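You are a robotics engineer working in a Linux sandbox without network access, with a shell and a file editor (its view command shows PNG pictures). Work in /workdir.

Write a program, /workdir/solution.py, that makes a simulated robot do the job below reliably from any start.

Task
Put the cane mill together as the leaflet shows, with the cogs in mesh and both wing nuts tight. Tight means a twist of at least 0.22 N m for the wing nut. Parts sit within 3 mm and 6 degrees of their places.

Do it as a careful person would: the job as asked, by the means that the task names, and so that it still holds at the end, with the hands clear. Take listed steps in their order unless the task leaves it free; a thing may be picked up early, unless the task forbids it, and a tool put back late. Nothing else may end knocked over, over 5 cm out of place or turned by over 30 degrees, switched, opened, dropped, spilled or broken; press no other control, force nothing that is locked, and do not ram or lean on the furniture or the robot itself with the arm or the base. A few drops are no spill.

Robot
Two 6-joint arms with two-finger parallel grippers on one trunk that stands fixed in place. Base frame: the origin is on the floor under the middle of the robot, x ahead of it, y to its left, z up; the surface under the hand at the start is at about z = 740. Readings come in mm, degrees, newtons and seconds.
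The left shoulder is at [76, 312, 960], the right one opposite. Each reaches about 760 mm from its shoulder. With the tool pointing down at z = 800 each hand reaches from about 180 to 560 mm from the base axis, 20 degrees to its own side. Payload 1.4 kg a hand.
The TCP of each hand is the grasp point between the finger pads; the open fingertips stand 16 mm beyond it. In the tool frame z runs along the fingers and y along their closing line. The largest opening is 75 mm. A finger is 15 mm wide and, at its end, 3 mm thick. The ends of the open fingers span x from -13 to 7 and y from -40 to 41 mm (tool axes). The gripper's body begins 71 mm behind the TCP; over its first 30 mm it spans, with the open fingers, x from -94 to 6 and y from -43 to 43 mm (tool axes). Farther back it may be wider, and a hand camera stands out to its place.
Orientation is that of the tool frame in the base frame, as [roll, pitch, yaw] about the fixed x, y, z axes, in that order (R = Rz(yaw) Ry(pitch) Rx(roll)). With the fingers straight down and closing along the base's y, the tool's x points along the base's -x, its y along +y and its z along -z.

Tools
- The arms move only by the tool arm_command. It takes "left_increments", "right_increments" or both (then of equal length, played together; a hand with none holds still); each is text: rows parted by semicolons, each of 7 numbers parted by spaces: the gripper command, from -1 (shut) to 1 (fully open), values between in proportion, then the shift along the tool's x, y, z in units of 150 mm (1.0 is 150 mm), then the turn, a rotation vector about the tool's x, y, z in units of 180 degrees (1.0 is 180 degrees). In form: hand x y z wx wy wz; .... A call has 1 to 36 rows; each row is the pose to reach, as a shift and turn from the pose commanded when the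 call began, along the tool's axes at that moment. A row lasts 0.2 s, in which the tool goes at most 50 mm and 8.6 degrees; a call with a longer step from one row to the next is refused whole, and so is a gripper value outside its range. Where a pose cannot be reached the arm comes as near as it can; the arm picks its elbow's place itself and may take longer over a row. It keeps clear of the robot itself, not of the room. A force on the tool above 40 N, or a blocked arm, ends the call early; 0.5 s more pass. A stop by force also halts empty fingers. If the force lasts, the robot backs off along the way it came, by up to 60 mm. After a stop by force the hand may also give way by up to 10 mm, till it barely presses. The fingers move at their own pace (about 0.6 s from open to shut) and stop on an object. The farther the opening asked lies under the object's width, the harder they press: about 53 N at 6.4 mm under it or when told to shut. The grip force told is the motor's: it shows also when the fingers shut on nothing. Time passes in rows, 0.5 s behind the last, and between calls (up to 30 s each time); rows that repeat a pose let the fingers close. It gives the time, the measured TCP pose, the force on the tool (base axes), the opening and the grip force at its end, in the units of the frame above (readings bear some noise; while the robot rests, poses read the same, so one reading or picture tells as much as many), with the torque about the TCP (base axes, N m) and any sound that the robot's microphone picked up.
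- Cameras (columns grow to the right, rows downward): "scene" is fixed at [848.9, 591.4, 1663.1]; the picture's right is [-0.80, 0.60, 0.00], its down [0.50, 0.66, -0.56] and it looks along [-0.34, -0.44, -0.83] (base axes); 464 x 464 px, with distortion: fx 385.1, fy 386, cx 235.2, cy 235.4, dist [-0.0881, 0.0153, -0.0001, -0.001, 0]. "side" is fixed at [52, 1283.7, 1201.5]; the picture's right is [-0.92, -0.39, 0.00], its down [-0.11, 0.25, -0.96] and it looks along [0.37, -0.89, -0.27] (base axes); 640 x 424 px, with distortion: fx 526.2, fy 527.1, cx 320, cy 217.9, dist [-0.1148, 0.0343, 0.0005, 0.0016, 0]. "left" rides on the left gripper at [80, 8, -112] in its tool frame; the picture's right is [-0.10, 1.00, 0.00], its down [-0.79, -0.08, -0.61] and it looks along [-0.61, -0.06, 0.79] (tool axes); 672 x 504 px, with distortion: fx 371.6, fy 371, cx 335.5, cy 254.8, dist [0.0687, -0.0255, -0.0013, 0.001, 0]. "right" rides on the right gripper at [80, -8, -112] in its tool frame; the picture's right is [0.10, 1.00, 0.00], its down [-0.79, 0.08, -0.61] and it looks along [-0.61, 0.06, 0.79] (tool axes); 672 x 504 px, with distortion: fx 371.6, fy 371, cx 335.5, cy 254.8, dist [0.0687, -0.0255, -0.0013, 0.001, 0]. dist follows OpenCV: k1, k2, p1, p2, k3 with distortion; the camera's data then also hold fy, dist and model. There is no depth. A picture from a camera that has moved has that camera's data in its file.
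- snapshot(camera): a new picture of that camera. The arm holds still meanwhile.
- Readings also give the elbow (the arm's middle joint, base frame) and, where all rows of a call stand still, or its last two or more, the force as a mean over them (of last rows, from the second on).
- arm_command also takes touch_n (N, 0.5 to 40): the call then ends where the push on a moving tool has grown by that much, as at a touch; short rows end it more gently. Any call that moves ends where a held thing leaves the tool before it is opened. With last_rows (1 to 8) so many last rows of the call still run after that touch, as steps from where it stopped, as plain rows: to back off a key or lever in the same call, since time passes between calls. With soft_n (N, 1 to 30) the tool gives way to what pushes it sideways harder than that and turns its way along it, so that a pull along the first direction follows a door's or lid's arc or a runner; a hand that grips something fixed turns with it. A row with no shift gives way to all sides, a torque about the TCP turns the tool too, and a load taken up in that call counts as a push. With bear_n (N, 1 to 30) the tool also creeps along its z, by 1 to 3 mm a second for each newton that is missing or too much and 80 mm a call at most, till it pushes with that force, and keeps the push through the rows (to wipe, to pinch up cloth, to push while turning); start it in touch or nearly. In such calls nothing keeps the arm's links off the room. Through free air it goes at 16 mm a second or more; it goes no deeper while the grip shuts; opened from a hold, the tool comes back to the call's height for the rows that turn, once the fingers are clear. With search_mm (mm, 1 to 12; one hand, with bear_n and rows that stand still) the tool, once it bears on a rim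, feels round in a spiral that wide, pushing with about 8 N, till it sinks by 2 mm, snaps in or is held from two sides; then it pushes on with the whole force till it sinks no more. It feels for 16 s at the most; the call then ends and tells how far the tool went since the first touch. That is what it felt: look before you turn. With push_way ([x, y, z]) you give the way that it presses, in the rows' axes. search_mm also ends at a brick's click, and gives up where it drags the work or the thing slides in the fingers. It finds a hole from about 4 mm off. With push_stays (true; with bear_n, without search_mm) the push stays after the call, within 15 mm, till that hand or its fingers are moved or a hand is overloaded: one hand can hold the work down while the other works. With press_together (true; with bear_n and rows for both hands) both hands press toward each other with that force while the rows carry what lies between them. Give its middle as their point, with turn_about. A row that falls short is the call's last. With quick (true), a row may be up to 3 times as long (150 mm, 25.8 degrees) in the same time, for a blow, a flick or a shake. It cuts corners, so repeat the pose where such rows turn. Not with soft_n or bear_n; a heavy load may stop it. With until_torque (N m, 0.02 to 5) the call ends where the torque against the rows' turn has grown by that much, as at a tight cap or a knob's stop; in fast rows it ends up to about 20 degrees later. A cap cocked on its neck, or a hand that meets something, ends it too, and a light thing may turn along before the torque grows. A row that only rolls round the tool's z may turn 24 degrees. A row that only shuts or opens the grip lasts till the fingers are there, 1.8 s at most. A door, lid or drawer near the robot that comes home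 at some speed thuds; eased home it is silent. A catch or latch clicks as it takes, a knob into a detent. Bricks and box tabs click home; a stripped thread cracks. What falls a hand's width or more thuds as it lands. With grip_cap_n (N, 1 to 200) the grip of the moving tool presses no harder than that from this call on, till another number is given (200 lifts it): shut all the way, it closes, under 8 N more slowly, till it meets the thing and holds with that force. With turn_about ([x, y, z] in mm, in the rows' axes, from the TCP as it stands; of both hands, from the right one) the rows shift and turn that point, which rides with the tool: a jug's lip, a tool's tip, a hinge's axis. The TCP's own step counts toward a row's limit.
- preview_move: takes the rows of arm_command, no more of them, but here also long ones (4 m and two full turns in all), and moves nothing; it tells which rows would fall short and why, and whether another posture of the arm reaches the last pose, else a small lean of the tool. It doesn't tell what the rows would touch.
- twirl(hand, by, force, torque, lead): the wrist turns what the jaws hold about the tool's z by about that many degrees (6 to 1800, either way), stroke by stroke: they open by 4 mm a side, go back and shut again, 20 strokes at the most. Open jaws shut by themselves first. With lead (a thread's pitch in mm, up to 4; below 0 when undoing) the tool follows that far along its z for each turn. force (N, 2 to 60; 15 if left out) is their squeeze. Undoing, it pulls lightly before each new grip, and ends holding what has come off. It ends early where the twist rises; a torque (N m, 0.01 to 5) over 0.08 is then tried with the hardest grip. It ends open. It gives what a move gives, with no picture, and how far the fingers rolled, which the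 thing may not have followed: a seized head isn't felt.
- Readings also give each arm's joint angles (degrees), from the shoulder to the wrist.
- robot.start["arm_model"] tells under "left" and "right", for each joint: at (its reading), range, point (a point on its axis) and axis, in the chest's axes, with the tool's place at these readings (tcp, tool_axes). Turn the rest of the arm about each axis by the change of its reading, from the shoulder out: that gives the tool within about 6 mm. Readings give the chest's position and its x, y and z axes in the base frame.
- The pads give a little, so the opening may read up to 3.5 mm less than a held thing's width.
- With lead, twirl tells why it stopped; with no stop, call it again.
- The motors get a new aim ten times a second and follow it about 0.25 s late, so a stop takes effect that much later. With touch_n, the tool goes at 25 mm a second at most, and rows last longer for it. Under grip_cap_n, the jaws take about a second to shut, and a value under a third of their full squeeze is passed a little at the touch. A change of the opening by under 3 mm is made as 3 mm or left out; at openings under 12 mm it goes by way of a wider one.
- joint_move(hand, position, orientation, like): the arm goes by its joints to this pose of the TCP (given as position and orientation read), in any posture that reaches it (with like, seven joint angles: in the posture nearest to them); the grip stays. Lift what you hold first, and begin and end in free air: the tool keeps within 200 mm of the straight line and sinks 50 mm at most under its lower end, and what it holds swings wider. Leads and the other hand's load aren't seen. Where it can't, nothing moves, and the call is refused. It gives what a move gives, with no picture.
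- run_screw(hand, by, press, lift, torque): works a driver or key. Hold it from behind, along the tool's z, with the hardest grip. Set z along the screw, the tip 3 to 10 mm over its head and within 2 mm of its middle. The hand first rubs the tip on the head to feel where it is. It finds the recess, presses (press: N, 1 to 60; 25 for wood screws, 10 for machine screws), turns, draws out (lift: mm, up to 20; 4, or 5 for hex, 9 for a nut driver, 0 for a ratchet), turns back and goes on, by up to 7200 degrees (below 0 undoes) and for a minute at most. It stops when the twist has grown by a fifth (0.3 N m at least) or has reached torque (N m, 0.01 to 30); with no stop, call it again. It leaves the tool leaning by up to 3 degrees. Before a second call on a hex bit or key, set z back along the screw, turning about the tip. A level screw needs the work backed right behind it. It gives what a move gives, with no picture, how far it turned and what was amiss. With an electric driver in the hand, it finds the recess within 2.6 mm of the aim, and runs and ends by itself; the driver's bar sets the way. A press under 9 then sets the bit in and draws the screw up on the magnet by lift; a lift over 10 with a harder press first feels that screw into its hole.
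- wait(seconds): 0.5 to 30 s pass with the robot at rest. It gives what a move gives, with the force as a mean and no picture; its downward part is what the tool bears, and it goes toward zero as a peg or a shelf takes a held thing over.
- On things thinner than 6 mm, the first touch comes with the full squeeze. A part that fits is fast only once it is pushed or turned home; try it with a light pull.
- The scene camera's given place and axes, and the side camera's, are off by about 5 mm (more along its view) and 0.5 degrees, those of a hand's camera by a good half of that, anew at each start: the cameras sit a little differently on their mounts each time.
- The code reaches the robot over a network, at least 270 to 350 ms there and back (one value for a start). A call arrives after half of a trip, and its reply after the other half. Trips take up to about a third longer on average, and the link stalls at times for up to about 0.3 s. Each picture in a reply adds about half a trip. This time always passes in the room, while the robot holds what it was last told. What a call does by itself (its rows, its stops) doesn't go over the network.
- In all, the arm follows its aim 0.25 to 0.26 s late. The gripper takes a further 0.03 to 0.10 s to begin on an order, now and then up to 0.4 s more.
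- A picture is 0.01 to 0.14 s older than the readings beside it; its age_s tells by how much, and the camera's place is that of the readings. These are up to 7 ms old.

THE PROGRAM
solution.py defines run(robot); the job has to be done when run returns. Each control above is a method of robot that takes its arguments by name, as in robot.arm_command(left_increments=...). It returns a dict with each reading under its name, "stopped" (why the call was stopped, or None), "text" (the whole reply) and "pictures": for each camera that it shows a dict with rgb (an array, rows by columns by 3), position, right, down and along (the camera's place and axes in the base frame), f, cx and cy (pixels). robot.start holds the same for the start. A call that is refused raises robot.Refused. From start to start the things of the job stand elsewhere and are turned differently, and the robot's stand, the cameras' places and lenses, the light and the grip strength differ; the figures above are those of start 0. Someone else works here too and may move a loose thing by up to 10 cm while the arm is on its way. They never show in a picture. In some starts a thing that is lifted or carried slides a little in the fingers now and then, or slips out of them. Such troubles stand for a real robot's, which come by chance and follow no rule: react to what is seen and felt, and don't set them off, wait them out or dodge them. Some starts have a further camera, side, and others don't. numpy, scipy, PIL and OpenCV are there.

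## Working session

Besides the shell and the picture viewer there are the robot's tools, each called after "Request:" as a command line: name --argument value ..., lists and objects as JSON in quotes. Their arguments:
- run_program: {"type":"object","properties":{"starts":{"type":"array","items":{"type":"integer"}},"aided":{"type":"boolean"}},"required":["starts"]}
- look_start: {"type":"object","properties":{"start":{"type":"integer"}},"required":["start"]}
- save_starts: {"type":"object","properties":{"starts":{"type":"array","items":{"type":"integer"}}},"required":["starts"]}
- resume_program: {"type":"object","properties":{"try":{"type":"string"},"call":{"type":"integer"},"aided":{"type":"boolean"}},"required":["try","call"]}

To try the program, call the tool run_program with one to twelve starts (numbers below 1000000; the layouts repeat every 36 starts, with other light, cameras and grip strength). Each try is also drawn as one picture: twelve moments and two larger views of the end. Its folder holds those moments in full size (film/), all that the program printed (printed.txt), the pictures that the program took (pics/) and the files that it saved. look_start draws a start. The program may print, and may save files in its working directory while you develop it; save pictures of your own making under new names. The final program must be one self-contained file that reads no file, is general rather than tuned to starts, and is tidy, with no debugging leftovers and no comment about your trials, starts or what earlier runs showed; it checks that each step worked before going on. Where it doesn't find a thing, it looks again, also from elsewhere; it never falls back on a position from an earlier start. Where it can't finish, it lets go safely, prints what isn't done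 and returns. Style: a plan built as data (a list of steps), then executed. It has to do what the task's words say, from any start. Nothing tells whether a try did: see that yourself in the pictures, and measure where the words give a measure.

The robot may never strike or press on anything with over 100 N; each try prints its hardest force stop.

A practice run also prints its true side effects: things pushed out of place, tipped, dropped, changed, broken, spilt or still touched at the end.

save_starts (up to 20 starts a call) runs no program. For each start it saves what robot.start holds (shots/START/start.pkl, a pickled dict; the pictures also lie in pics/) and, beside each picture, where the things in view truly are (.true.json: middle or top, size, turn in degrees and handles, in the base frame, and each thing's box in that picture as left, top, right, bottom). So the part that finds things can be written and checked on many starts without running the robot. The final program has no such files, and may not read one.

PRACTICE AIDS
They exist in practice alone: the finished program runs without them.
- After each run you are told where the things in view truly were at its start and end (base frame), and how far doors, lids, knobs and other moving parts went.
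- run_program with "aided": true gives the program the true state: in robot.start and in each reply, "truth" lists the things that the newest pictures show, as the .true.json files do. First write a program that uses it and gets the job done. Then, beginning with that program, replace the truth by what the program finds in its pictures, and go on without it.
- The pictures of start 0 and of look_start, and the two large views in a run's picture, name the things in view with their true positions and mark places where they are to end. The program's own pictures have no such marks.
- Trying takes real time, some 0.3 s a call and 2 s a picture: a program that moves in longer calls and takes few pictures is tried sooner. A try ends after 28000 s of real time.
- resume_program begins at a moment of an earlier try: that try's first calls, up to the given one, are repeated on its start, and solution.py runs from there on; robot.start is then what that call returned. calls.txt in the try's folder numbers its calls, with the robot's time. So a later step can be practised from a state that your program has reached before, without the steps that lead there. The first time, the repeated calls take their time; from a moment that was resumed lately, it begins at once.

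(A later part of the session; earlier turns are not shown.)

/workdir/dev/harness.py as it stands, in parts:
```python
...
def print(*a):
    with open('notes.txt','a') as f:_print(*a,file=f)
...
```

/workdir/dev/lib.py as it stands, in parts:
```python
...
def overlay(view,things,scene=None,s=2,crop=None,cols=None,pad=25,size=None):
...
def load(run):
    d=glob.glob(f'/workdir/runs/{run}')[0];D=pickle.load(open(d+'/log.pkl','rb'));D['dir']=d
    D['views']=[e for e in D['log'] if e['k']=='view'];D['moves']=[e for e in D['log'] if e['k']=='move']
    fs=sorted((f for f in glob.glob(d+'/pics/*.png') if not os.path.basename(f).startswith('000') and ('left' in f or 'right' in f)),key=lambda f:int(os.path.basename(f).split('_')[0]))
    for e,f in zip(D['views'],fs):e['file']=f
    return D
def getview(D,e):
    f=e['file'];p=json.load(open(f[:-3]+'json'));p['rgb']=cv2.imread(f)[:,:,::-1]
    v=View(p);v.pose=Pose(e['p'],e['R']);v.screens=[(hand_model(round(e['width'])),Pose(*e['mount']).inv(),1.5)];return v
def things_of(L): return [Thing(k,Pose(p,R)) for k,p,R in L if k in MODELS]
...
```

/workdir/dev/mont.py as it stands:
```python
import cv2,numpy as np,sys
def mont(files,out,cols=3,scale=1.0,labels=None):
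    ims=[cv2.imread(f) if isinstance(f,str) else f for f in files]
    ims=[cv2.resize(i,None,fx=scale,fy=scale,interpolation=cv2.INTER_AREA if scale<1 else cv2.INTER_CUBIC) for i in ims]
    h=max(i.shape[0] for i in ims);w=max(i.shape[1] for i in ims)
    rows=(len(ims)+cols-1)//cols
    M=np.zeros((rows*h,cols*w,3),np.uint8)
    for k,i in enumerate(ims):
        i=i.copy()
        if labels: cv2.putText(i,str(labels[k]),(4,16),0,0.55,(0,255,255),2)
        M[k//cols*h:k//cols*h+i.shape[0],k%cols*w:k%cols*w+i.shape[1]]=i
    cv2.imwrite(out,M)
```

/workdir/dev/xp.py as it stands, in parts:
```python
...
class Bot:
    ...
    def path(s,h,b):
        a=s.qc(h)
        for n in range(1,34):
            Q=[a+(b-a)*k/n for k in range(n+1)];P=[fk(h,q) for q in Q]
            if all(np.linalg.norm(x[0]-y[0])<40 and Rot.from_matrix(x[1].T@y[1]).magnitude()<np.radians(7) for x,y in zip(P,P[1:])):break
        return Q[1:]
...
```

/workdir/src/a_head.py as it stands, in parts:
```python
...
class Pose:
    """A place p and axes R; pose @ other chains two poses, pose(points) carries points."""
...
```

```bash
cd /workdir; for s in 4 13 30 ; do echo == $s; cut -c1-150 runs/018_start$s/notes.txt; done
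```

```text
== 4
bush0 cost 4.5 lean [ 1.6 -0.6 -9.8]
    45 120 took 26.4 [ 0.   0.2 -2. ] [1.  0.  1.2]
    49 130 looked [-0.   2.  21.7] [ 0.4 -0.2  0.1] F [-2.9  3.5 -1.4]
    53 140 aimed 1.9 2.0 [ 0.7  1.1 23.4] [ 0.1 -0.7  0. ] F [-2.5  2.   0.4]
    54 143 sunk [ 0.9  1.4 10.8] [-0.3 -0.5  0. ] F [-1.1  0.4  0. ]
    55 145 pressed [ 0.6  0.4 -0.1] [-0.8 -0.3  0. ] F [-1.5  1.3  3.1]
    58 148 left [ 0.2 -0.8  0.9  0.1  0.1  0. ] 0.6 70.8
bush1 cost 5.2 lean [ 2.2 -1.3 -9.7]
    69 180 took 26.7 [-0.3 -0.5 -2. ] [ 1.3  0.2 -2.1]
    73 191 looked [-0.8  1.1 21.9] [ 0.3 -0.2  0.1] F [-3.6  3.1 -0.7]
    75 197 aimed 0.4 7.0 [ 1.6  2.6 20. ] [ 0.6 -0.8 -0. ] F [ 1.  -0.2 -1. ]
    76 199 sunk [ 0.9  1.6 12. ] [-0.1 -0.5 -0.1] F [-3.9  2.3 -1.3]
    77 201 pressed [ 1.4  1.2 10.8] [-0.2 -0.5 -0.2] F [-4.2  3.4  4.8]
      stopped stopped in row 2 (left hand): it sank and bears again, or is held from two sides; the comm [[-2.5, 1.7, -6.7]]
    78 211 searched [-2.7  0.1  5.6] [-0.5 -0.1  0.1] F [-0.4 -0.1  1.7]
    81 214 left [ 1.9  2.1 -0.1  0.4  0.6 -0. ] 0.5 70.8
bush2 cost 6.3 lean [ 4.  -1.4 -9.1]
    91 245 took 26.4 [ 0.7 -0.3 -1.9] [ 0.8 -0.  -0.1]
    95 256 looked [ 0.6 -0.8 23.5] [ 0.8 -0.1 -0. ] F [-3.5  3.6 -0.4]
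    99 267 aimed 2.1 5.0 [ 4.2  5.2 26.2] [ 1.9 -1.1 -0. ] F [ 0.5 -0.9  0. ]
    100 270 sunk [ 0.7  2.9 13.3] [ 1.  -0.   0.3] F [-0.6  0.9  2.9]
    101 271 pressed [ 1.1  1.8 11.7] [0.8 0.  0.1] F [-1.2  0.2  6.4]
      stopped stopped in row 2 (left hand): it sank and bears again, or is held from two sides; the comm [[-4.6, 3.2, -9.4]]
    102 281 searched [-3.7 -1.7  4.4] [-0.7  1.   0.1] F [-1.   0.3  1.5]
    105 284 left [ 0.2  0.2  1.6 -0.3 -0.7  0. ] 0.5 70.8
side0 cost 3.7 lean [ 3.2 -1.3 -9.4]
    116 310 took 11.2 [-0.5 -0.5 -4. ] [ 1.1 -0.1 -0.2]
    120 318 looked [-4.7 -2.5 18.6] [-0.7  0.4  0.2] F [ 0.3 -0.6 -2.3]
    121 321 aimed 0.4 0.0 [ 0.3  1.5 19.1] [-0.1 -0.5  0. ] F [-0.8  0.9 -1.8]
    122 323 sunk [ 0.7 -0.1 12.3] [-0.7 -0.4 -0.1] F [-0.6  1.1 -2.6]
    123 324 pressed [ 0.2 -1.2  1.2] [-1.3 -0.1 -0.1] F [1.  0.2 1.5]
    124 326 home [-0.2  0.3  2.2] [ 0.2  0.  -0.1] F [ 2.5 -1.7  1.9]
      stopped it fell short []
    126 344 searched [0.1 2.9 2.7] [2.  1.  0.6] F [-1.3  1.4 -0.6]
    129 349 looked [ 4.  -3.6 21.9] [-0.7  0.  -0.5] F [-0.1 -0.2 -1.4]
    132 356 aimed 0.6 0.0 [ 1.5  3.  23.3] [ 0.8  1.  -0.1] F [-0.8 -0.2 -2.7]
    133 358 sunk [ 1.2  2.3 15.1] [ 0.   1.2 -0. ] F [-4.9  1.5 -2.2]
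    134 360 pressed [-0.5 -1.4  1.7] [-1.4  1.8 -0.1] F [-3.4  0.5  0. ]
    135 362 home [ 0.4 -0.2  2.5] [-0.1 -0.1 -0.1] F [ 2.1 -0.7  2.1]
      stopped it fell short []
    137 380 searched [3.9 2.2 2.9] [ 2.3  0.4 -0.2] F [-1.4  1.   0.1]
    140 385 looked [ 1.9 -1.2 24.2] [-0.7  0.2 -0.5] F [ 0.2 -0.3 -1.9]
    144 395 aimed 0.9 0.0 [ 2.   4.9 26.2] [ 0.6  0.6 -0.3] F [-1.9  0.5 -2.6]
    145 397 sunk [ 1.5  5.6 17.5] [ 0.1  0.8 -0.2] F [-2.1  2.1 -0.6]
    146 399 pressed [ 2.   4.6 16.3] [-0.2  0.9 -0.2] F [-1.2  0.5  4.4]
      stopped stopped in row 2 (left hand): it sank and bears again, or is held from two sides; the comm [[-11.3, 5.9, -15.1]]
    147 409 searched [ -6.2 -10.5   2.7] [-2.8  1.6 -0.4] F [-0.1  0.4  2.8]
    148 410 home [-4.6 -9.4  3.2] [-1.4  0.6 -0.1] F [ 2.4 -1.2  4.4]
      stopped it fell short []
    150 428 searched [ 2.3 -1.1  3.3] [ 3.7 -0.7  0.6] F [-2.6  0.7 -1.6]
    153 433 looked [ 3.9  1.6 24.4] [ 0.4 -0.5 -0.3] F [ 0.4 -0.5 -1.9]
    154 435 aimed 0.6 0.0 [ 0.8  2.4 24.2] [ 0.6  0.2 -0. ] F [-1.7  0.4 -3.7]
    155 438 sunk [-0.4  0.2 13.5] [-0.3  0.6 -0.1] F [-2.   0.5 -1.8]
    156 440 pressed [-1.5 -1.5  1. ] [-1.3  1.1 -0.1] F [-2.9  0.7  1.4]
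    159 443 left [-0.1 -0.   1.2 -0.  -0.  -1. ] 0.6 132.9
drive cost 5.3 lean [ 3.9 -1.6 -9.1]
    171 469 took 11.2 [ 0.4 -0.6 -3.3] [-0.2  0.1 -1.6]
    175 482 looked [ 1.7 -4.4 17.1] [-1.  -0.6  0.1] F [ 0.6 -1.9  3.8]
    179 491 aimed 3.7 0.0 [-3.  -0.6 17.8] [-0.3  0.2  0.6] F [-1.5  0.2 -0.8]
    180 493 sunk [-2.6 -1.2 16.7] [-0.4  0.2  0.6] F [-4.8  2.9  1.1]
    181 495 pressed [-0.1 -0.2  0.8] [-1.   0.3  0.4] F [-0.2 -0.9  2.1]
    184 499 left [ 0.5  0.7  1.4 -0.1  0.1  0.3] 0.6 139.3
side2 cost 7.0 lean [ 5.7 -0.9 -8.2]
    193 519 took 11.2 [-0.8 -0.4 -3.7] [-0.9 -0.1  0.4]
                                           ~~^^^^^^^^
  File "<string>", line 11, in do
  File "/workdir/src/k_put.py", line 45, in put
    cell.go(arm, over(entry + 30), rest=2)
    ~~~~~~~^^^^^^^^^^^^^^^^^^^^^^^^^^^^^^^
  File "/workdir/src/h_cell.py", line 83, in go
    stopped = arm.travel(self.route(arm, arm.posture_for(pose)), pace=0.8 if arm.held else 1.0, **options)
                         ~~~~~~~~~~^^^^^^^^^^^^^^^^^^^^^^^^^^^^
  File "/workdir/src/h_cell.py", line 79, in route
    raise Trouble(f"no clear way for the {arm.name} arm")
<run_path>.Trouble: no clear way for the left arm

real 871 cpu 72 MB 324
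== 13
bush1 cost 5.6 lean [ 2.2 -1.3 -9.7]
    46 121 took 26.9 [-0.3  0.4 -2.2] [-0.7 -0.2  0.1]
    50 133 looked [ 1.3  2.2 23.9] [ 0.4 -0.4  0.1] F [-2.9  2.2 -0.7]
    54 143 aimed 1.0 4.0 [ 2.9  4.4 28.7] [ 0.5 -1.1  0.1] F [-1.3  0.3 -0.1]
    55 146 sunk [ 1.6  1.7 11.3] [-0.5 -0.5  0.1] F [-2.5  0.6  2.9]
    56 148 pressed [ 1.1  1.5 10.1] [-0.7 -0.4  0.1] F [-3.3  2.5  6.9]
      stopped stopped in row 2 (left hand): it sank and bears again, or is held from two sides; the comm [[-1.2, 2.4, -8.6]]
    57 158 searched [-1.6  0.4  3. ] [-2.  -0.1  0.3] F [-0.4 -0.3  1.2]
    60 161 left [ 0.6 -0.2  0.6 -0.1 -0.1 -0. ] 0.6 70.8
drive cost 4.3 lean [ 4.5 -2.2 -8.7]
    70 184 took 11.3 [-0.4  0.2 -3.6] [ 1.2 -0.6  0.8]
    74 193 looked [-3.5 -2.4 21.2] [-0.6  0.1  0.4] F [-0.1  0.4 -0.6]
    78 203 aimed 3.6 0.0 [ 0.6  0.  22.1] [-0.4 -0.8  0.1] F [-2.   0.3 -2.8]
    79 205 sunk [ 1.5 -0.7 14.5] [-0.9 -0.7  0.1] F [-1.8  0.8 -2.1]
    80 207 pressed [ 0.3 -0.8  2. ] [-1.5 -0.2 -0. ] F [ 1.2 -0.2 -1. ]
    81 208 home [ 0.7 -0.3  1.6] [-0.4 -0.4  0. ] F [ 2.6 -1.8  1.7]
      stopped it fell short []
    83 227 searched [1.5 4.9 2.5] [2.6 0.4 0.4] F [-1.5  0.5 -0.3]
    86 231 looked [ 1.3 -4.3 26.5] [-1.   0.6 -0.5] F [ 0.9 -1.  -1.6]
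    90 241 aimed 1.5 0.0 [ 0.3  3.3 27.6] [0.4 0.9 0.2] F [ 0.5 -0.1 -3.1]
    91 243 sunk [-0.6  2.3 15.8] [-0.3  1.4  0.1] F [-2.   0.7 -1.3]
    92 245 pressed [-0.5 -1.2  1.8] [-1.6  1.9 -0.1] F [ 0.2 -0.3  0.5]
    93 246 home [ 0.9 -0.4  2.2] [ 0.1 -0.2 -0.2] F [ 1.7 -1.3  1.5]
      stopped it fell short []
    95 265 searched [5.  2.4 2.8] [ 2.9 -0.2  0.2] F [-0.3  0.3 -0.8]
    98 269 looked [-2.9 -3.4 24.5] [-1.3  1.   0. ] F [-0.7 -0.7 -1.8]
    101 277 aimed 0.4 0.0 [ 1.7  3.5 26.7] [-0.1  0.3 -0. ] F [ 1.4 -1.1 -2.3]
    102 279 sunk [-0.2  1.  14.6] [-1.1  0.9  0. ] F [-0.2 -0.6 -1.7]
    103 281 pressed [-0.5 -1.   1.8] [-1.9  1.3 -0. ] F [ 1.2 -1.2  0.8]
    104 282 home [0.  0.3 1.9] [ 0.3 -0.2 -0.1] F [ 2.9 -1.7  2.1]
      stopped it fell short []
    106 300 searched [3.9 3.4 2.9] [ 3.4 -0.4 -0. ] F [ 0.5 -0.3 -2.2]
    109 304 looked [-2.  -5.1 24.6] [-1.5  0.9 -0.1] F [-0.1  0.2 -1.8]
    111 310 aimed 0.5 0.0 [ 1.5  2.9 27.4] [-0.1  0.4 -0. ] F [ 0.  -0.2 -3.4]
    112 312 sunk [-0.3  0.4 14.5] [-1.2  1.1  0. ] F [-2.5  0.5 -1.5]
    113 314 pressed [-0.7 -0.9  2.1] [-1.8  1.4  0.1] F [0.3 0.1 1. ]
    114 316 home [ 0.4 -0.4  2.8] [ 0.2 -0.  -0.1] F [ 2.6 -1.6  1.7]
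      stopped it fell short []
    116 334 searched [5.7 4.6 3.4] [ 4.4 -1.  -0.2] F [-0.3 -0.3 -1.5]
0:'post0 post1 strainer guide',33:'strainer guide post0 post1',7:'guide strainer bush0 side0',24:'post1 bush2 side2 strainer'}[s].split():do(cell,n)
                                                                                                                                                      
  File "<string>", line 11, in do
  File "/workdir/src/k_put.py", line 55, in put
    raise Trouble(f"the {thing.kind} does not go into its place")
<run_path>.Trouble: the drive roller does not go into its place

real 577 cpu 43 MB 313
== 30
post0 cost 5.5 lean [ 4.2  0.  -9.1]
    45 111 took 29.5 [ 0.4 -1.2 -1.9] [ 0.8 -0.  -0.2]
    49 118 looked [ -1.8  -0.6 125.9] [-0.4  0.   0.2] F [ 3.9 -0.6  0.1]
    50 122 aimed 0.4 0.0 [  0.8   1.  125.5] [-0.1 -0.5 -0. ] F [ 1.5 -0.3 -0.5]
    51 124 sunk [  0.9   0.6 112.5] [-1.3 -0.1 -0. ] F [-1.3  1.2 -0.6]
    52 126 pressed [ 0.6  0.4 99.6] [-2.4  0.4 -0. ] F [1.4 0.  1.3]
    53 129 home [-1.2  0.6 -2.1] [-0.3  0.3  0. ] F [ 1.4  0.6 10.2]
    56 134 left [ 0.5  0.4 -0.5  0.3 -0.2  0.2] 0.8 98.0
post1 cost 11.1 lean [ 7.6  0.  -6.5]
    66 155 took 29.5 [ 0.1  0.4 -2.2] [-0.   2.4  2. ]
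    70 166 looked [ -4.8  -1.7 119.4] [-0.8  0.8  0.1] F [ 3.6 -4.   0.6]
    73 174 aimed 0.4 0.0 [  0.8   0.6 120. ] [-0.2 -0.6  0.5] F [-1.2  0.6 -1.6]
    74 176 sunk [  0.8   0.2 113.6] [-0.5 -0.3  0.5] F [-0.1 -0.1  0. ]
    75 177 pressed [-0.7 -2.3 95.9] [-2.   0.7  0.5] F [ 2.2 -1.1  1.4]
    76 181 home [-0.3 -1.9 -2. ] [-0.1  1.   0.2] F [-1.5  0.6  7.9]
    79 185 left [ 0.4 -0.  -0.2 -0.  -0.5 -0. ] 0.6 72.0
File "solution.py", line 6, in run
    for n in {4:'bush0 bush1 bush2 side0 drive side2',13:'bush1 drive bush0 side0 post1',30:'post0 post1 strainer guide',33:'strainer guide post0 post
                                                                                                                                                      
  File "<string>", line 9, in do
TypeError: cannot unpack non-iterable NoneType object

real 313 cpu 34 MB 301
```

```bash
cd /workdir; for s in 33 7 24 ; do echo == $s; grep -vE '^ +(~|File|for n|$)' runs/018_start$s/notes.txt | cut -c1-130 ; done
```

```text
== 33
strainer cost 4.4 lean [ 3.2  2.7 -9.1]
    45 116 took 42.3 [ 0.1 -0.8 -1.4] [ 1.5 -0.3  1.2]
    49 127 looked [ 0.1  1.3 16. ] [ 0.4  0.6 -0.4] F [ 2.4  2.9 -0.2]
    53 138 aimed 2.4 0.0 [ 0.9 -0.3 12.7] [-0.2  1.  -0.2] F [1.3 0.4 0.7]
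    54 140 sunk [ 0.6 -1.1  9.2] [-0.4  0.7 -0.2] F [-1.  -0.5  0.4]
    55 142 pressed [ 2.1 -2.2  4.6] [-0.7  0.4 -0.2] F [0.2 0.3 7.4]
      stopped it fell short []
    57 160 searched [ 1.8 -1.   6. ] [-0.1  1.9 -0.4] F [0.  0.2 1.1]
    60 164 looked [ 1.6 -0.9 19.2] [-2.2 -2.2  0.3] F [-0.2  0.4  0.8]
    64 174 aimed 1.3 0.0 [-2.9  3.5 20.8] [-1.3 -1.   0.5] F [1.4 0.2 0.3]
    65 176 sunk [-1.8  1.3  9.3] [-2.2 -1.4  0.6] F [ 0.1 -0.3  1.1]
    66 178 pressed [ 0.1  0.2 -2.9] [-2.7 -2.   0.5] F [-1.1 -1.   2.8]
    69 182 left [ 0.   0.2 -0.8  1.4 -1.8  0. ] 0.5 117.0
guide cost 6.9 lean [ 4.9 -0.  -8.7]
    78 204 took 65.5 [ 0.  -0.9 -1.7] [-0.  -0.2  1.1]
    82 216 looked [ 2.4 -2.8 17.1] [-0.6 -0.5 -0.1] F [-0.4 -0.5  0.3]
    86 226 aimed 1.6 0.0 [-2.6  2.7 19.5] [0.4 0.5 0.3] F [ 0.7 -0.3 -0.5]
    87 228 sunk [-1.1  1.   9. ] [-0.2 -0.1 -0.1] F [-2.2 -2.   0.4]
    88 230 pressed [ 1.1  1.2 -0.8] [-0.6 -0.7 -0.2] F [-1.6 -2.1  3.7]
    91 234 left [ 1.2  0.  -1.1  0.  -0.1 -0.3] 0.9 87.2
post0 cost 5.1 lean [ 4.2 -0.1 -9.1]
    105 266 took 29.5 [-0.3 -0.5 -1.7] [ 2.  -0.  -0.1]
    109 274 looked [ -0.8   0.9 125.8] [ 0.  -0.1  0.2] F [ 3.9 -1.   1. ]
    111 279 aimed 0.1 0.0 [  0.4   1.1 124.3] [-0.1 -0.6  0.1] F [2.2 0.1 0.6]
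    112 281 sunk [ -0.1  -0.1 112.9] [-1.3 -0.2  0.2] F [-0.1  0.3  1.2]
    113 283 pressed [ -0.1  -0.5 111.4] [-1.4 -0.1  0.1] F [-3.1  0.7  4.6]
      stopped it fell short []
    115 302 searched [-0.1  1.2 30.4] [-1.8  1.   0.5] F [-0.3  0.1 -1.1]
    116 305 home [-1.6  2.9 -1.8] [ 0.3 -0.1  0.4] F [ 1.5 -0.8  7.8]
    119 309 left [ 1.5  0.3 -0.8  0.3 -0.2  0.1] 0.7 97.0
post1 cost 11.1 lean [ 8.2 -0.1 -5.8]
    130 333 took 29.5 [-0.1  0.3 -1.4] [-0.   1.5  1.5]
    134 344 looked [ -0.9  -0.2 123.4] [-0.1  0.1 -0. ] F [-0.2  0.   1.4]
    138 355 aimed 1.2 0.0 [  2.2   1.7 125.4] [ 0.5 -0.6 -0. ] F [-0.3  0.  -0.5]
    139 357 sunk [  2.6   2.4 114.4] [ 0.  -0.  -0.1] F [-1.4  0.1  0.5]
    140 359 pressed [  2.9   1.4 111.8] [-0.3  0.3 -0.2] F [0.5 0.6 5.7]
      stopped stopped in row 2 (left hand): it sank and bears again, or is held from two sides; the comm [[-0.9, 3.0, -18.0]]
    141 368 searched [-0.4 -0.  95.3] [-1.5  0.1 -0.9] F [-0.3  0.6  0.9]
    142 372 home [ 2.4 -1.8 -2. ] [-0.  -0.3 -0.2] F [-0.3  0.4  4. ]
    145 376 left [-0.  -0.3 -0.  -0.   0.2 -1.3] 0.6 75.0
real 590 cpu 35 MB 322
== 7
Traceback (most recent call last):
<run_path>.Trouble: a post is not to be seen

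real 126 cpu 15 MB 292
== 24
post1 cost 10.2 lean [ 8.2 -0.2 -5.7]
    44 109 took 28.9 [-0.7  0.6 -2.3] [1.2 0.  1. ]
    48 120 looked [  2.4   7.2 139.2] [ 1.6 -1.   0.3] F [ 2.  -2.6  4. ]
    52 128 aimed 5.7 0.0 [  4.2   5.6 138.5] [ 1.2 -0.4 -1.1] F [2.5 0.4 2.1]
    53 132 sunk [  4.3   5.4 137. ] [ 1.  -0.  -1.5] F [-3.1  1.9  4. ]
    54 134 pressed [  3.7   4.9 135.3] [ 0.9  0.2 -1.8] F [-0.5  1.8 10.7]
      stopped it fell short []
    56 152 searched [ -2.4   5.6 137.9] [-4.7  4.1 -4.7] F [ 0.6 -1.1  3.1]
    59 155 looked [  0.9   5.5 136.2] [ 2.1 -0.7  0.6] F [0.2 0.5 5.1]
    63 164 aimed 6.2 0.0 [  1.6   6.7 137. ] [ 2.1 -0.9  0. ] F [ 1.9 -0.5  3. ]
    64 167 sunk [  1.6   7.  135.4] [ 2.  -0.8 -0. ] F [-2.   3.4  4.3]
    65 169 pressed [  1.9   6.  134.2] [ 1.9 -0.6 -0.3] F [ 0.3  0.8 10.9]
      stopped stopped in row 2 (left hand): it sank and bears again, or is held from two sides; the comm [[-9.9, 0.1, -11.8]]
    66 181 searched [ -0.7  -9.5 124.8] [-4.4  0.7 -2.7] F [ 0.  -0.6 -0.1]
      stopped it fell short []
    68 195 searched [ 2.  -4.6 70.4] [-2.  -0.8 -2.4] F [-0.5  0.8 -0.7]
    69 198 home [ 2.7  2.1 20.2] [ 2.7 -0.7  1. ] F [-5.3  2.7 11.4]
      stopped it fell short []
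    71 216 searched [ 2.8 -0.1 21.9] [ 0.  -0.9  2. ] F [-1.9 -0.7  2.5]
    74 222 looked [  1.3  -1.6 107.4] [-1.7  0.9 -0.6] F [ 3.9 -4.6 -0.2]
    78 232 aimed 1.2 0.0 [  0.5  -1.  105.4] [-1.7  1.2 -0.9] F [ 1.2  0.3 -1.3]
    79 233 sunk [  0.2  -0.8 106.4] [-1.6  1.1 -0.7] F [ 3.  -2.4 -2.7]
    80 235 pressed [  0.2  -3.1 104.1] [-2.   1.  -0.5] F [ 3.3 -3.2  1.3]
    81 239 home [ 0.9  4.1 19.9] [2.7 0.3 0.7] F [-4.8  0.8 10.2]
      stopped it fell short []
    83 257 searched [ 1.4  3.2 22.1] [ 1.  -0.2  1.5] F [-1.   0.1  1.6]
    86 262 looked [ -0.1   0.3 125.9] [ 0.5 -0.4  0.2] F [ 3.6 -3.2 -0.4]
    87 265 aimed 0.5 0.0 [  0.2   0.4 126. ] [ 0.5  0.1 -0.9] F [ 2.8 -2.3  0.1]
    88 268 sunk [  0.2   0.2 118.9] [ 0.2  0.6 -1. ] F [ 0.8 -1.   0.8]
    89 269 pressed [  0.6  -0.6 117.4] [ 0.1  0.8 -1.2] F [-1.   1.4  7. ]
      stopped stopped in row 2 (left hand): it sank and bears again, or is held from two sides; the comm [[-5.3, 0.0, -9.2]]
    90 282 searched [  0.   -5.6 110.4] [-0.2  0.8 -0.5] F [ 2.2  0.  -0.2]
      stopped stopped in row 2 (left hand): it sank and bears again, or is held from two sides; the comm [[1.8, -0.1, -17.0]]
    91 289 searched [ 1.7 -0.9 93.1] [ 1.6 -0.4  0.1] F [ 0.  -0.4 -0.3]
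    92 292 home [ 1.1  2.  20.8] [ 1.3 -0.3 -0.1] F [-5.5  1.8 11. ]
      stopped it fell short []
    94 310 searched [ 0.5  0.1 23.4] [-1.8 -1.  -3.2] F [-1.4  0.3  1.3]
post1',30:'post0 post1 strainer guide',33:'strainer guide post0 post1',7:'guide strainer bush0 side0',24:'post1 bush2 side2 strain
    raise Trouble(f"the {thing.kind} does not go into its place")
<run_path>.Trouble: the post does not go into its place

real 509 cpu 28 MB 306
```

View /workdir/runs/018_start4/film.png

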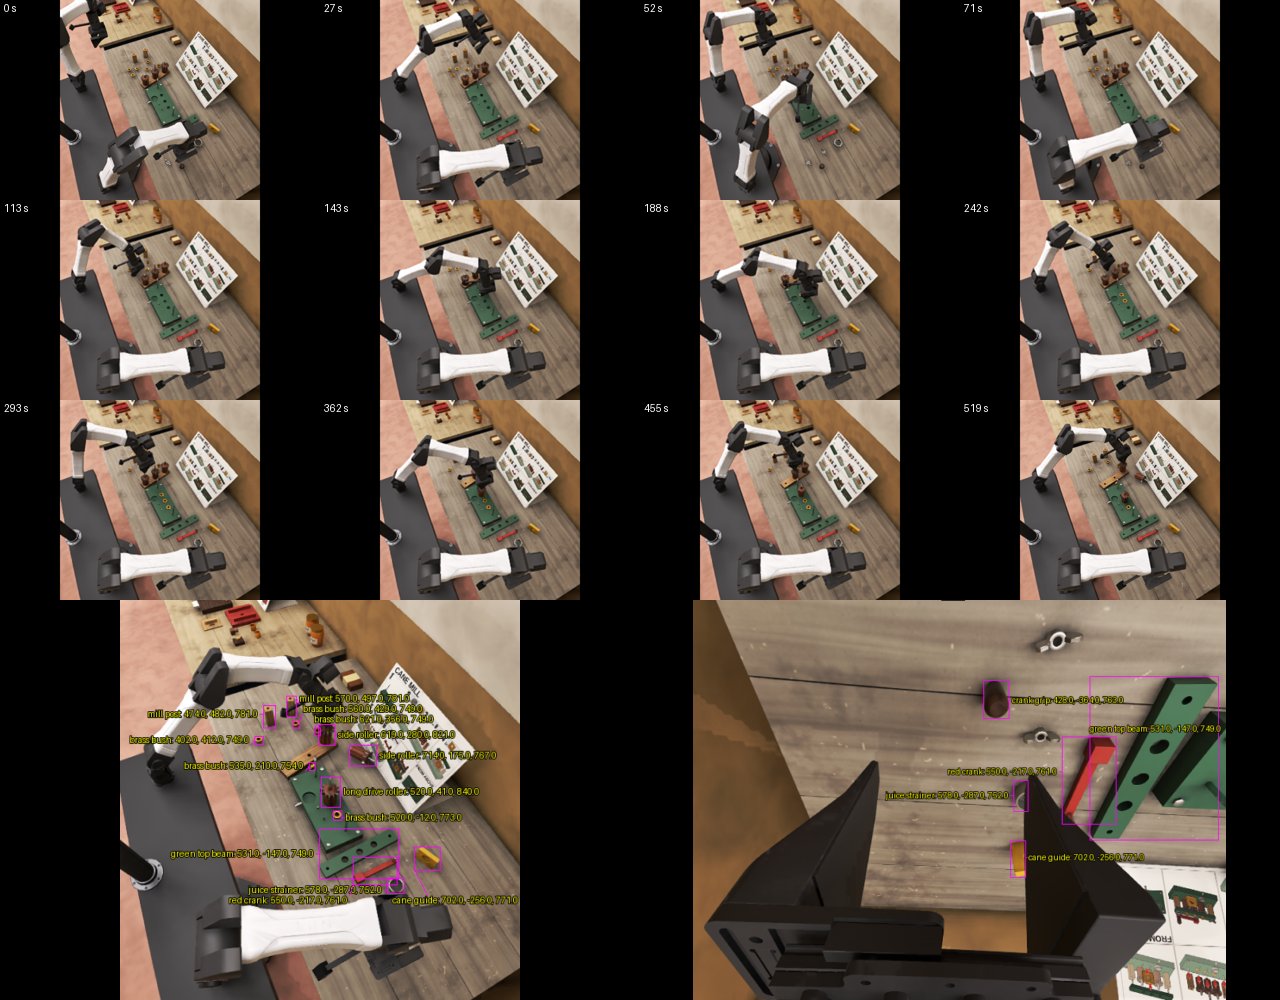

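```bash
cd /workdir; cat > dev/lg.py <<'EOF'
from lib import *
D=load(sys.argv[1]);a,b=int(sys.argv[2]),int(sys.argv[3]);B=Pose(*D['bed'])
np.set_printoptions(precision=1)
for e in D['log']:
    if a<=e['call']<=b:
        if e['k']=='view':print(e['call'],'view',os.path.basename(e['file']),e['caller'][-2:])
        else:print(e['call'],round(e['t']),e['arm'][0],e['caller'][-2:],e['rows'],'at',B.inv()(e['tool']),'w',e['width'],'lead',e['sent']-e['q'],'bias',e['bias'],'F',np.array(e['force']),*[t[:60] for t in e['text']])
EOF
cd dev; python lg.py 018_start4 158 193 | cut -c1-210
```

```text
158 443 l ['slide', 'follow'] 7 at [-48.5   4.6 145.5] w 31.3 lead [-0.1 -1.6 -1.   0.3  0.  -0. ] bias [-0.1 -0.8 -0.9 -0.5  0.1 -0.1] F [-0.4 -0.2 -1.3]
159 view 192_left.png ['put', 'look']
160 449 l ['travel', 'follow'] 13 at [-217.3   33.6  144.6] w 40.3 lead [ 0.1  1.2  0.5 -0.8  0.5  0.7] bias [-0.1 -0.5 -0.4 -0.4  0.1 -0.1] F [ 0.3 -0.2  0.8]
161 view 194_left.png ['do', 'take']
162 452 l ['slide', 'follow'] 7 at [-215.6   31.   106.3] w 28.2 lead [-0.2  1.1  0.8 -0.8  0.6  0.4] bias [-0.2 -0.3 -0.3 -0.3  0.  -0. ] F [-0.2  0.1  0.8]
163 view 196_left.png ['do', 'take']
164 455 l ['slide', 'follow'] 5 at [-215.8   29.1   89.8] w 28.2 lead [ 0.1  1.   0.9 -0.7  1.   1. ] bias [-0.2 -0.3 -0.2 -0.2  0.  -0.1] F [-0.2 -0.4  1. ]
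165 457 l ['take', 'aim'] 8 at [-214.2   32.6   90.4] w 28.2 lead [-0.   0.4  0.2 -0.1  0.8  0.5] bias [-0.2 -0.3 -0.1 -0.2  0.2  0.1] F [ 1.2 -0.3  0.7]
166 460 l ['take', 'aim'] 8 at [-214.2   30.4   89.8] w 28.2 lead [-0.1  0.   0.1 -0.2  0.5  0.4] bias [-0.2 -0.3 -0.1  0.1  0.2  0.1] F [0.6 0.1 0.2]
167 462 l ['take', 'sink'] 5 at [-214.6   28.9   83.4] w 28.2 lead [-0.1  1.2 -0.  -0.2  0.5  0.4] bias [-0.2 -0.3 -0.1  0.1  0.2  0.1] F [-1.5  0.2  0.6]
168 463 l ['take', 'sink'] 3 at [-215.1   29.2   82.5] w 28.2 lead [-0.2  1.4 -0.1 -0.   0.5  0.4] bias [-0.2 -0.2 -0.1  0.1  0.2  0.1] F [-0.7 -0.3  1.5]
169 465 l ['take', 'sink'] 2 at [-214.4   28.    78.6] w 28.2 lead [-0.1  1.2 -0.1  0.   0.4  0.4] bias [-0.2 -0.1 -0.1  0.1  0.2  0.1] F [-2.2 -0.5  1.5]
170 466 l ['take', 'grip'] 3 at [-214.3   28.3   78.3] w 11.2 lead [-0.   1.2 -0.2  0.1  0.6  0.4] bias [-0.2 -0.2 -0.1  0.1  0.2  0.1] F [-2.7  0.1  1.7]
171 469 l ['slide', 'follow'] 9 at [-215.5   22.5  111.4] w 11.2 lead [-0.1 -2.6 -1.9  0.3  0.6  0.3] bias [-0.2 -0.2 -0.1  0.1  0.2  0.1] F [-0.  -0.4 -4.5]
172 479 l ['travel', 'follow'] 27 at [  9.4  -3.4 165.1] w 11.2 lead [ 0.4 -0.3  1.   0.4 -1.1 -0.1] bias [-0.2 -0.7 -0.5  0.   0.2  0.1] F [ 1.9 -2.5  2.9]
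173 view 208_left.png ['put', 'look']
174 482 l ['slide', 'follow'] 9 at [ -1.1  -6.2 116.2] w 11.2 lead [ 0.4  0.9  0.5  0.1 -1.6  0.8] bias [ 0.2  0.4 -0.4  0.4 -0.1  0.4] F [ 0.8 -1.4  3.1]
175 view 210_left.png ['put', 'look']
176 485 l ['feel_in', 'aim'] 5 at [ -0.9  -5.5 115.8] w 11.2 lead [ 0.3  0.6 -0.2 -0.5 -2.   0.6] bias [ 0.3  0.1 -0.6  0.4 -0.4  0.3] F [-0.8 -0.6 -0.1]
177 487 l ['feel_in', 'aim'] 5 at [ -2.5  -4.4 116. ] w 11.2 lead [ 0.3  0.3 -0.3 -1.2 -1.6  0.5] bias [ 0.3  0.1 -0.6  0.1 -0.7  0.3] F [-2.4  0.5 -1. ]
178 489 l ['feel_in', 'aim'] 5 at [ -3.6  -3.4 116.1] w 11.2 lead [ 0.2  0.2 -0.5 -1.5 -0.7  0.4] bias [ 0.3  0.1 -0.6 -0.3 -0.6  0.3] F [-1.1 -0.3 -0.6]
179 491 l ['feel_in', 'aim'] 8 at [ -3.9  -3.1 116.2] w 11.2 lead [ 0.2  0.1 -0.5 -2.  -1.2  0.4] bias [ 0.3  0.1 -0.6 -0.5 -0.6  0.3] F [-0.9  0.1 -0.8]
180 493 l ['feel_in', 'sink'] 3 at [ -3.5  -3.5 115.1] w 11.2 lead [ 0.2  1.5 -0.6 -1.9 -1.2  0.4] bias [ 0.3  0.1 -0.6 -0.8 -0.4  0.3] F [-4.8  2.9  1.1]
181 495 l ['feel_in', 'press'] 5 at [-0.8 -1.4 99.3] w 11.2 lead [ 0.3  1.4  0.6  1.7 -1.4  0.5] bias [ 0.3  0.1 -0.6 -0.8 -0.4  0.3] F [-0.2 -0.9  2.1]
182 496 l ['put', 'slacken'] 3 at [ -1.2   1.9 104.2] w 31.3 lead [ 0.2  0.2  0.1 -1.   0.1  0.3] bias [ 0.3  0.1 -0.6 -0.8 -0.4  0.3] F [-1.8  1.1 -0.5]
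183 499 l ['slide', 'follow'] 9 at [  1.3   6.5 175.3] w 31.3 lead [ 0.1  1.  -0.3  0.3 -0.   0.2] bias [ 0.3  0.1 -0.6 -0.8 -0.4  0.3] F [-4.2  2.5 -1.4]
184 view 219_left.png ['put', 'look']
185 505 l ['travel', 'follow'] 15 at [-240.2  123.2  138.2] w 40.3 lead [ 0.1  1.2  0.6 -0.5  0.4  0.6] bias [ 0.3  0.1  0.1 -0.8 -0.4  0.3] F [-0.4 -0.3  0.7]
186 view 222_left.png ['do', 'take']
187 508 l ['slide', 'follow'] 7 at [-236.9  114.3   99.3] w 28.2 lead [ 0.3  1.3  0.6 -0.8  0.6  0.6] bias [ 0.1  0.2  0.  -0.1 -0.4  0.2] F [-0.5 -0.2  0.7]
188 view 224_left.png ['do', 'take']
189 511 l ['slide', 'follow'] 5 at [-235.9  115.7   85.9] w 28.2 lead [ 0.3  1.2  1.1 -1.   0.6  0.7] bias [ 0.1  0.2 -0.  -0.1 -0.3  0.2] F [ 0.2 -0.   1. ]
190 513 l ['take', 'sink'] 6 at [-236.   113.9   76.8] w 28.2 lead [ 0.3  1.6  0.4 -0.3  0.5  0.6] bias [ 0.1  0.2  0.2 -0.2 -0.3  0.2] F [0.1 0.4 2. ]
191 514 l ['take', 'sink'] 2 at [-235.9  113.1   74.4] w 28.2 lead [ 0.3  1.6  0.1 -0.1  0.5  0.5] bias [ 0.1  0.4  0.2 -0.2 -0.3  0.2] F [-0.9  0.4  1.2]
192 516 l ['take', 'grip'] 3 at [-236.8  113.2   74. ] w 11.2 lead [ 0.2  1.6  0.1 -0.   0.5  0.5] bias [ 0.1  0.5  0.2 -0.2 -0.3  0.2] F [-2.4 -0.1  1.3]
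193 519 l ['slide', 'follow'] 9 at [-237.3  102.3   95. ] w 11.2 lead [ 0.2 -2.3 -1.8 -0.2  0.4  0.2] bias [ 0.1  0.5  0.2 -0.2 -0.3  0.2] F [-1.  -0.4 -3.8]
```

```bash
cd /workdir/dev; cat > an2.py <<'EOF'
from lib import *
np.set_printoptions(precision=2)
for run in sys.argv[1:]:
    D=load(run);M=D['moves'];print(run)
    for p,e in zip(M,M[1:]):
        if e['caller'][-1]=='aim' and e['caller'][-2]=='feel_in':
            want=e['sent']-e['q0']-e['bias']-e['ways']*e['band'];got=e['q']-e['q0']
            print(e['call'],e['rows'],'want',want[3:5],'got',got[3:5],'others',got[[0,1,2,5]],'way',e['ways'][3:5],'lead',(e['sent']-e['q'])[3:5],'tip',e['tool']-p['tool'])
EOF
python an2.py 018_start4 018_start13 018_start33| head -60 | tr -s ' ' | cut -c1-170
```

```text
018_start4
50 8 want [-0.33 1.28] got [-0.28 0.16] others [ 0. 0.11 -0.25 0.12] way [-1. -1.] lead [-0.54 0.67] tip [ 2.22 -1.31 -0.17]
51 8 want [0.16 0.15] got [0.56 0.17] others [ 0.03 -0.02 0.04 -0.08] way [-1. 1.] lead [-0.93 0.62] tip [-2.4 0.76 0.04]
52 8 want [-0.43 -0.27] got [-0.78 -0.01] others [ 0.06 0.01 -0.03 0.08] way [-1. 1.] lead [-0.5 0.37] tip [ 3.38 -0.87 -0.01]
53 8 want [0.38 0.21] got [0.94 0.22] others [-0.01 -0.17 0. -0.04] way [-1. 1.] lead [-1.13 0.63] tip [-3.56 0.75 1.49]
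74 8 want [-1.3 1.53] got [-0.15 0.24] others [ 0.01 -0.06 -0.7 0.02] way [ 1. -1.] lead [-0.87 0.75] tip [ 2.36 -1.62 2.81]
75 8 want [0.15 0.15] got [-0.96 0.12] others [-0.01 0.02 1.23 -0.01] way [-1. 1.] lead [0.33 0.75] tip [-1.79 0.54 -5.61]
96 8 want [-0.92 -0.29] got [-0.41 -0.1 ] others [ 0. 0. -0.09 -0.01] way [-1. -1.] lead [-0.78 -0.81] tip [ 1.19 -0.19 2.24]
97 8 want [-0.42 -0.18] got [-0.5 -0. ] others [ 0.09 -0.01 -0.12 0.09] way [-1. -1.] lead [-0.59 -0.95] tip [ 2.71 -0.81 1.24]
98 8 want [0.21 0.35] got [ 0.62 -0.05] others [ 0.01 -0.02 0.06 -0.01] way [-1. -1.] lead [-1.01 -0.51] tip [-2.13 1.79 -0.73]
99 8 want [-0.47 0.17] got [-1.03 0.3 ] others [ 0.02 -0.01 -0.02 0.01] way [-1. -1.] lead [-0.38 -1.04] tip [ 3.15 -3.09 1.22]
121 5 want [-0.96 0.68] got [-1.02 0.58] others [-0.01 -0.02 0.06 0.03] way [-1. 1.] lead [-1.1 0.73] tip [ 3.32 -2.48 0.58]
130 5 want [-0.67 -2.32] got [-0.38 -1.2 ] others [-0.14 -0.1 0.13 -0.11] way [-1. 1.] lead [-1.03 -0.41] tip [ 0.63 -1.34 0.68]
131 8 want [-0.38 -0.3 ] got [ 0.04 -0.12] others [-0.06 -0.03 -0. -0.05] way [-1. -1.] lead [-1.4 -0.6] tip [-0.19 -0.09 0.21]
132 8 want [-0.42 -0.3 ] got [-0.52 -0.25] others [-0.04 -0.05 -0.01 0.08] way [-1. -1.] lead [-1.22 -0.62] tip [ 2.21 -0.57 0.76]
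141 5 want [-0.59 -1.87] got [-0.38 -0.58] others [-0.07 -0.03 -0.02 -0.04] way [-1. 1.] lead [-1.17 -0.6 ] tip [2.07 0.25 0.64]
142 8 want [-0.18 -0.19] got [ 0.64 -0.03] others [-0.01 0.03 -0.07 -0.04] way [-1. -1.] lead [-1.95 -0.77] tip [-2.2 0.98 -0.35]
143 8 want [-0.77 -0.19] got [-0.84 -0.15] others [-0.06 -0.04 -0.11 -0. ] way [-1. -1.] lead [-1.72 -0.77] tip [ 3.62 -1.76 1.45]
144 8 want [ 0.17 -0.17] got [-0.2 -0.25] others [-0.08 -0.08 0.11 -0.06] way [-1. -1.] lead [-1.36 -0.68] tip [ 0.4 -0.18 0.26]
154 5 want [ 0.37 -1.95] got [ 0.08 -0.82] others [-0.07 0.02 0.01 -0.07] way [-1. 1.] lead [-0.87 -0.47] tip [ 0.4 1.79 -0.51]
176 5 want [-0.68 -0.56] got [-0.13 -0.01] others [ 0.02 -0.1 0.12 0.03] way [-1. -1.] lead [-0.5 -2.03] tip [ 0.75 -0.17 -0.31]
177 5 want [-0.65 -0.5 ] got [ 0.12 -0.71] others [-0.01 0.05 -0.12 -0.01] way [-1. -1.] lead [-1.16 -1.59] tip [0.99 1.7 0.11]
178 5 want [-0.66 0.53] got [-0.14 -0.42] others [ 0.02 -0.04 0.06 0.03] way [-1. -1.] lead [-1.52 -0.67] tip [0.99 1.1 0.18]
179 8 want [-0.56 0.5 ] got [0.01 0.09] others [ 0.07 0.01 -0.03 -0.02] way [-1. -1.] lead [-1.98 -1.21] tip [0.29 0.29 0.09]
018_start13
51 8 want [-0.27 0.34] got [-0.14 0.05] others [ 0.08 -0.14 -0.41 0.06] way [-1. -1.] lead [-0.41 -0.46] tip [ 2.6 -0.88 3.29]
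52 8 want [0.24 1.42] got [0.7 0.19] others [ 0.07 0.02 -0.01 0.08] way [-1. -1.] lead [-0.85 0.48] tip [-2.48 1.58 -0.35]
53 8 want [-0.46 0.2 ] got [-0.34 -0.11] others [-0. 0.1 -0.26 -0.1 ] way [-1. 1.] lead [-0.88 0.79] tip [ 2.19 -0.99 0.46]
54 8 want [0.09 0.28] got [0.4 0.4] others [ 0.01 0.04 -0.43 0.01] way [-1. 1.] lead [-1.17 0.61] tip [-0.38 -1.01 1.47]
75 5 want [-1.07 1.77] got [-0.86 0.8 ] others [ 0.04 -0.04 0.08 0.05] way [-1. -1.] lead [-1.9 0.38] tip [ 2.38 -2.65 0.58]
76 8 want [-0.27 -0.3 ] got [ 0.82 -0.05] others [ 0.07 0.1 -0.22 0.05] way [-1. 1.] lead [-2.85 0.18] tip [-1.69 1.89 -0.75]
77 8 want [-0.92 0.11] got [-0.3 -0.16] others [-0.01 -0.07 0.07 -0.09] way [-1. 1.] lead [-2.65 0.71] tip [ 0.99 -0.19 0.59]
78 8 want [-0.67 0.24] got [-0.4 0.21] others [ 0.03 -0.03 0.12 0.03] way [-1. 1.] lead [-2.3 0.69] tip [ 0.79 -0.8 0.07]
87 5 want [-1.21 -0.79] got [-1.33 -0.58] others [ 0.01 0.01 0.04 -0.06] way [-1. -1.] lead [-1.91 -0.8 ] tip [ 3.62 -3.72 2. ]
88 8 want [ 0.12 -0.28] got [ 0.87 -0.36] others [-0.06 0.04 0. 0.02] way [-1. -1.] lead [-2.69 -0.68] tip [-2.78 2.19 -1.53]
89 8 want [-0.77 -0.12] got [-0.49 0.16] others [ 0.05 -0.01 0.01 -0.03] way [-1. -1.] lead [-2.31 -0.99] tip [ 1.69 -1. 0.76]
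90 8 want [-0.27 -0.14] got [-0.27 -0.44] others [-0.07 -0.07 0.15 -0.06] way [-1. -1.] lead [-2.04 -0.63] tip [0.7 0.31 0.19]
99 5 want [-1.36 -0.23] got [-1.05 0.09] others [ 0.04 0. -0.05 0.05] way [-1. 1.] lead [-2.34 0.33] tip [ 4.27 -1.47 1.83]
100 8 want [-0.25 -0.5 ] got [ 0.05 -0. ] others [-0. 0.03 -0.08 -0. ] way [-1. 1.] lead [-2.32 0.16] tip [ 0.1 -0.1 0.1]
101 8 want [-0.23 -0.58] got [-0.34 -0.04] others [-0.05 -0.03 0.07 -0.04] way [-1. 1.] lead [-1.92 0.11] tip [ 0.7 -0.89 0.38]
110 8 want [-1.57 -0.21] got [-1.21 -0.01] others [ 0.04 0.06 -0.15 0.05] way [-1. -1.] lead [-2.39 -0.89] tip [ 4.41 -2.96 2.62]
111 8 want [-0.22 -0.11] got [-0.19 -0.3 ] others [-0.09 -0.09 0.08 0.01] way [-1. -1.] lead [-2.06 -0.66] tip [ 0.4 -0.19 0.59]
018_start33
50 8 want [-0.38 -0.27] got [-0.33 -0.11] others [-0.02 -0.02 0.15 -0.02] way [-1. -1.] lead [-1.4 -0.82] tip [ 0.49 0.23 -1.87]
51 8 want [-0.18 -0.23] got [-0.51 0.01] others [ 0.01 -0.04 0.15 0. ] way [-1. -1.] lead [-1.06 -1.03] tip [1. 1. 0.16]
52 8 want [ 0.19 -0.22] got [-0.44 -0.6 ] others [-0.11 0.06 0.07 -0.02] way [-1. -1.] lead [-0.49 -0.6 ] tip [ 0.5 1.33 -0.42]
53 8 want [0.58 0.36] got [ 0.73 -0.05] others [-0.07 -0.03 0.4 -0.05] way [-1. -1.] lead [-0.78 -0.26] tip [-3.25 -3.81 -2.77]
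61 8 want [-1.24 -1.43] got [-0.64 -0.31] others [-0.05 0.02 -0.08 -0.05] way [-1. 1.] lead [-1.47 -0.52] tip [2.04 2.88 2.74]
62 5 want [-0.52 0.31] got [-1.09 0.09] others [-0.04 -0.1 0.3 -0.04] way [-1. -1.] lead [-0.78 -0.33] tip [2.78 1.67 0.63]
63 8 want [ 0.31 -0.22] got [0.49 0.21] others [ 0.03 0.05 -0.04 0.03] way [-1. -1.] lead [-1.07 -0.97] tip [-1.2 -1.5 -0.82]
64 8 want [-0.15 -0.33] got [-0.42 -0.31] others [-0.03 -0.08 0.1 -0.03] way [-1. -1.] lead [-0.77 -0.9 ] tip [0.61 1.41 0.72]
83 5 want [-1.23 -0.29] got [-1.11 0. ] others [-0.04 0. -0.04 -0.03] way [-1. 1.] lead [-0.98 0.54] tip [4.14 2.58 1.57]
84 8 want [-0.13 -0.17] got [-0.47 -0.44] others [-0.03 -0.07 0.08 0.03] way [-1. 1.] lead [-0.61 1.1 ] tip [0.61 1.89 0.5 ]
85 8 want [0.22 0.12] got [0.65 0.2 ] others [ 0.03 0.04 -0.12 -0.6 ] way [-1. 1.] lead [-1.12 0.97] tip [-1.41 -2.04 -0.41]
86 8 want [-0.26 -0.39] got [-0.49 0.03] others [ 0.02 -0.06 0.04 0.3 ] way [-1. 1.] lead [-0.79 0.56] tip [1.4 1.46 0.85]
110 8 want [-0.13 1.55] got [-0.39 0.52] others [ 0.03 -0.02 0.35 0.03] way [-1. -1.] lead [-1.01 0.44] tip [-0.74 -0.76 -2.03]
111 5 want [ 0.35 -0.3 ] got [ 0.04 -0.01] others [ 0.08 0.06 -0.09 -0.02] way [-1. 1.] lead [-0.74 0.19] tip [ 0.41 0.6 -0. ]
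135 8 want [-0.28 -0.36] got [-0.05 -0.02] others [-0.02 -0.02 0.08 -0.02] way [-1. 1.] lead [-1.18 0.04] tip [-0.38 -0.59 -0.63]
136 8 want [-0.32 -0.53] got [-0.12 -0.04] others [-0.01 -0.02 0.03 -0. ] way [-1. 1.] lead [-1.33 -0.1 ] tip [ 0.18 -0.2 0.31]
137 8 want [-0.25 -0.59] got [0.01 0.03] others [ 0.02 -0.01 -0.03 -0.04] way [-1. 1.] lead [-1.56 -0.23] tip [ 0.1 -0. 0.2]
```

```bash
cd /workdir/dev; cat > vw.py <<'EOF'
from lib import *
D=load(sys.argv[1]);calls=[int(c) for c in sys.argv[2].split(',')];size=int(sys.argv[3]) if len(sys.argv)>3 else 448;ims=[]
for c in calls:
    e=min(D['views'],key=lambda e:abs(e['call']-c));v=getview(D,e);T=things_of(e['things'] or [])
    im=overlay(v,T,s=size/672) if T and len(sys.argv)<5 else cv2.resize(v.rgb[:,:,::-1],None,fx=size/672,fy=size/672,interpolation=cv2.INTER_AREA);cv2.putText(im,str(e['call']),(4,16),0,.5,(0,255,255),1);ims.append(im)
n=max(1,1400//size);ims+=[0*ims[0]]*(-len(ims)%n if len(ims)>n else 0)
cv2.imwrite('m0.png',np.vstack([np.hstack(ims[i:i+n]) for i in range(0,len(ims),n)]))
EOF
python lg.py 018_start24 34 49 | cut -c1-170; python vw.py 018_start24 38,46,48
```

```text
34 74 r ['travel', 'follow'] 7 at [ 431.8 -142.1  192.5] w 75.0 lead [-0.3  1.  -1.1 -0.4 -0.6 -0.4] bias [ 0.1 -0.   0.2 -0.   0.1 -0.2] F [-1.9  0.6 -1.2]
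35 95 l ['travel', 'follow'] 14 at [-444.6  -34.    87.8] w 58.0 lead [ 0.2  0.8  0.9 -1.1  0.6  0.4] bias [ 0.   0.1 -0.1 -0.2  0.  -0. ] F [0.4 0.  1. ]
36 view 047_left.png ['do', 'take']
37 97 l ['slide', 'follow'] 6 at [-443.2  -35.6   54.4] w 46.0 lead [-0.3  1.1  0.7 -1.2 -0.8 -0.8] bias [-0.1  0.1 -0.1 -0.2 -0.  -0.1] F [-0.1  0.4  1.4]
38 view 049_left.png ['do', 'take']
39 100 l ['slide', 'follow'] 5 at [-442.1  -37.4   38.8] w 46.0 lead [-0.4  0.9  0.7 -1.1 -0.8 -0.7] bias [-0.1  0.2 -0.1 -0.3 -0.1 -0.2] F [-0.2  0.3  1.4]
40 101 l ['take', 'aim'] 5 at [-444.1  -34.4   41.5] w 46.0 lead [-0.2  0.5  0.3 -1.3 -0.4 -0.4] bias [-0.1  0.1 -0.1 -0.3 -0.1 -0.2] F [-0.2  0.2  0.5]
41 104 l ['take', 'sink'] 6 at [-444.3  -34.4   36.5] w 46.0 lead [-0.2  1.2  0.3 -0.4 -0.2 -0.3] bias [-0.1  0.1 -0.1 -0.4 -0.1 -0.2] F [-0.2 -0.3  0.7]
42 105 l ['take', 'sink'] 4 at [-443.3  -36.3   30.5] w 46.0 lead [-0.2  1.   0.3 -0.6 -0.3 -0.4] bias [-0.1  0.3 -0.1 -0.4 -0.1 -0.2] F [-0.4 -1.3  1.5]
43 107 l ['take', 'grip'] 3 at [-443.3  -36.2   30.4] w 29.5 lead [-0.2  0.9  0.3 -0.4 -0.4 -0.3] bias [-0.1  0.2 -0.1 -0.4 -0.1 -0.2] F [-0.6 -0.2  1.4]
44 109 l ['slide', 'follow'] 9 at [-441.7  -38.9   66.8] w 28.9 lead [-0.2 -1.6 -1.2  0.4 -0.2 -0.3] bias [-0.1  0.2 -0.1 -0.4 -0.1 -0.2] F [-0.4  0.1 -2.5]
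45 117 l ['travel', 'follow'] 35 at [112.6  -2.8 211.4] w 28.9 lead [-0.2  1.2 -1.2  0.2 -0.9 -0.5] bias [-0.1 -0.3 -0.2 -0.5 -0.1 -0.2] F [-2.2  3.  -1.5]
46 view 060_left.png ['put', 'look']
47 120 l ['slide', 'follow'] 6 at [113.5  -3.1 205.4] w 28.9 lead [-0.3 -0.5  1.6 -0.7 -0.3  0.1] bias [-0.  -0.1 -0.3 -0.5 -0.2 -0. ] F [ 1.9 -2.9  3.6]
48 view 062_left.png ['put', 'look']
49 122 l ['feel_in', 'aim'] 5 at [114.8  -3.5 205.1] w 28.9 lead [-0.1 -0.1  0.7  2.2  1.7  0.6] bias [-0.   0.3  0.2 -0.2  0.1 -0.2] F [ 1.6 -1.4  2.4]
```

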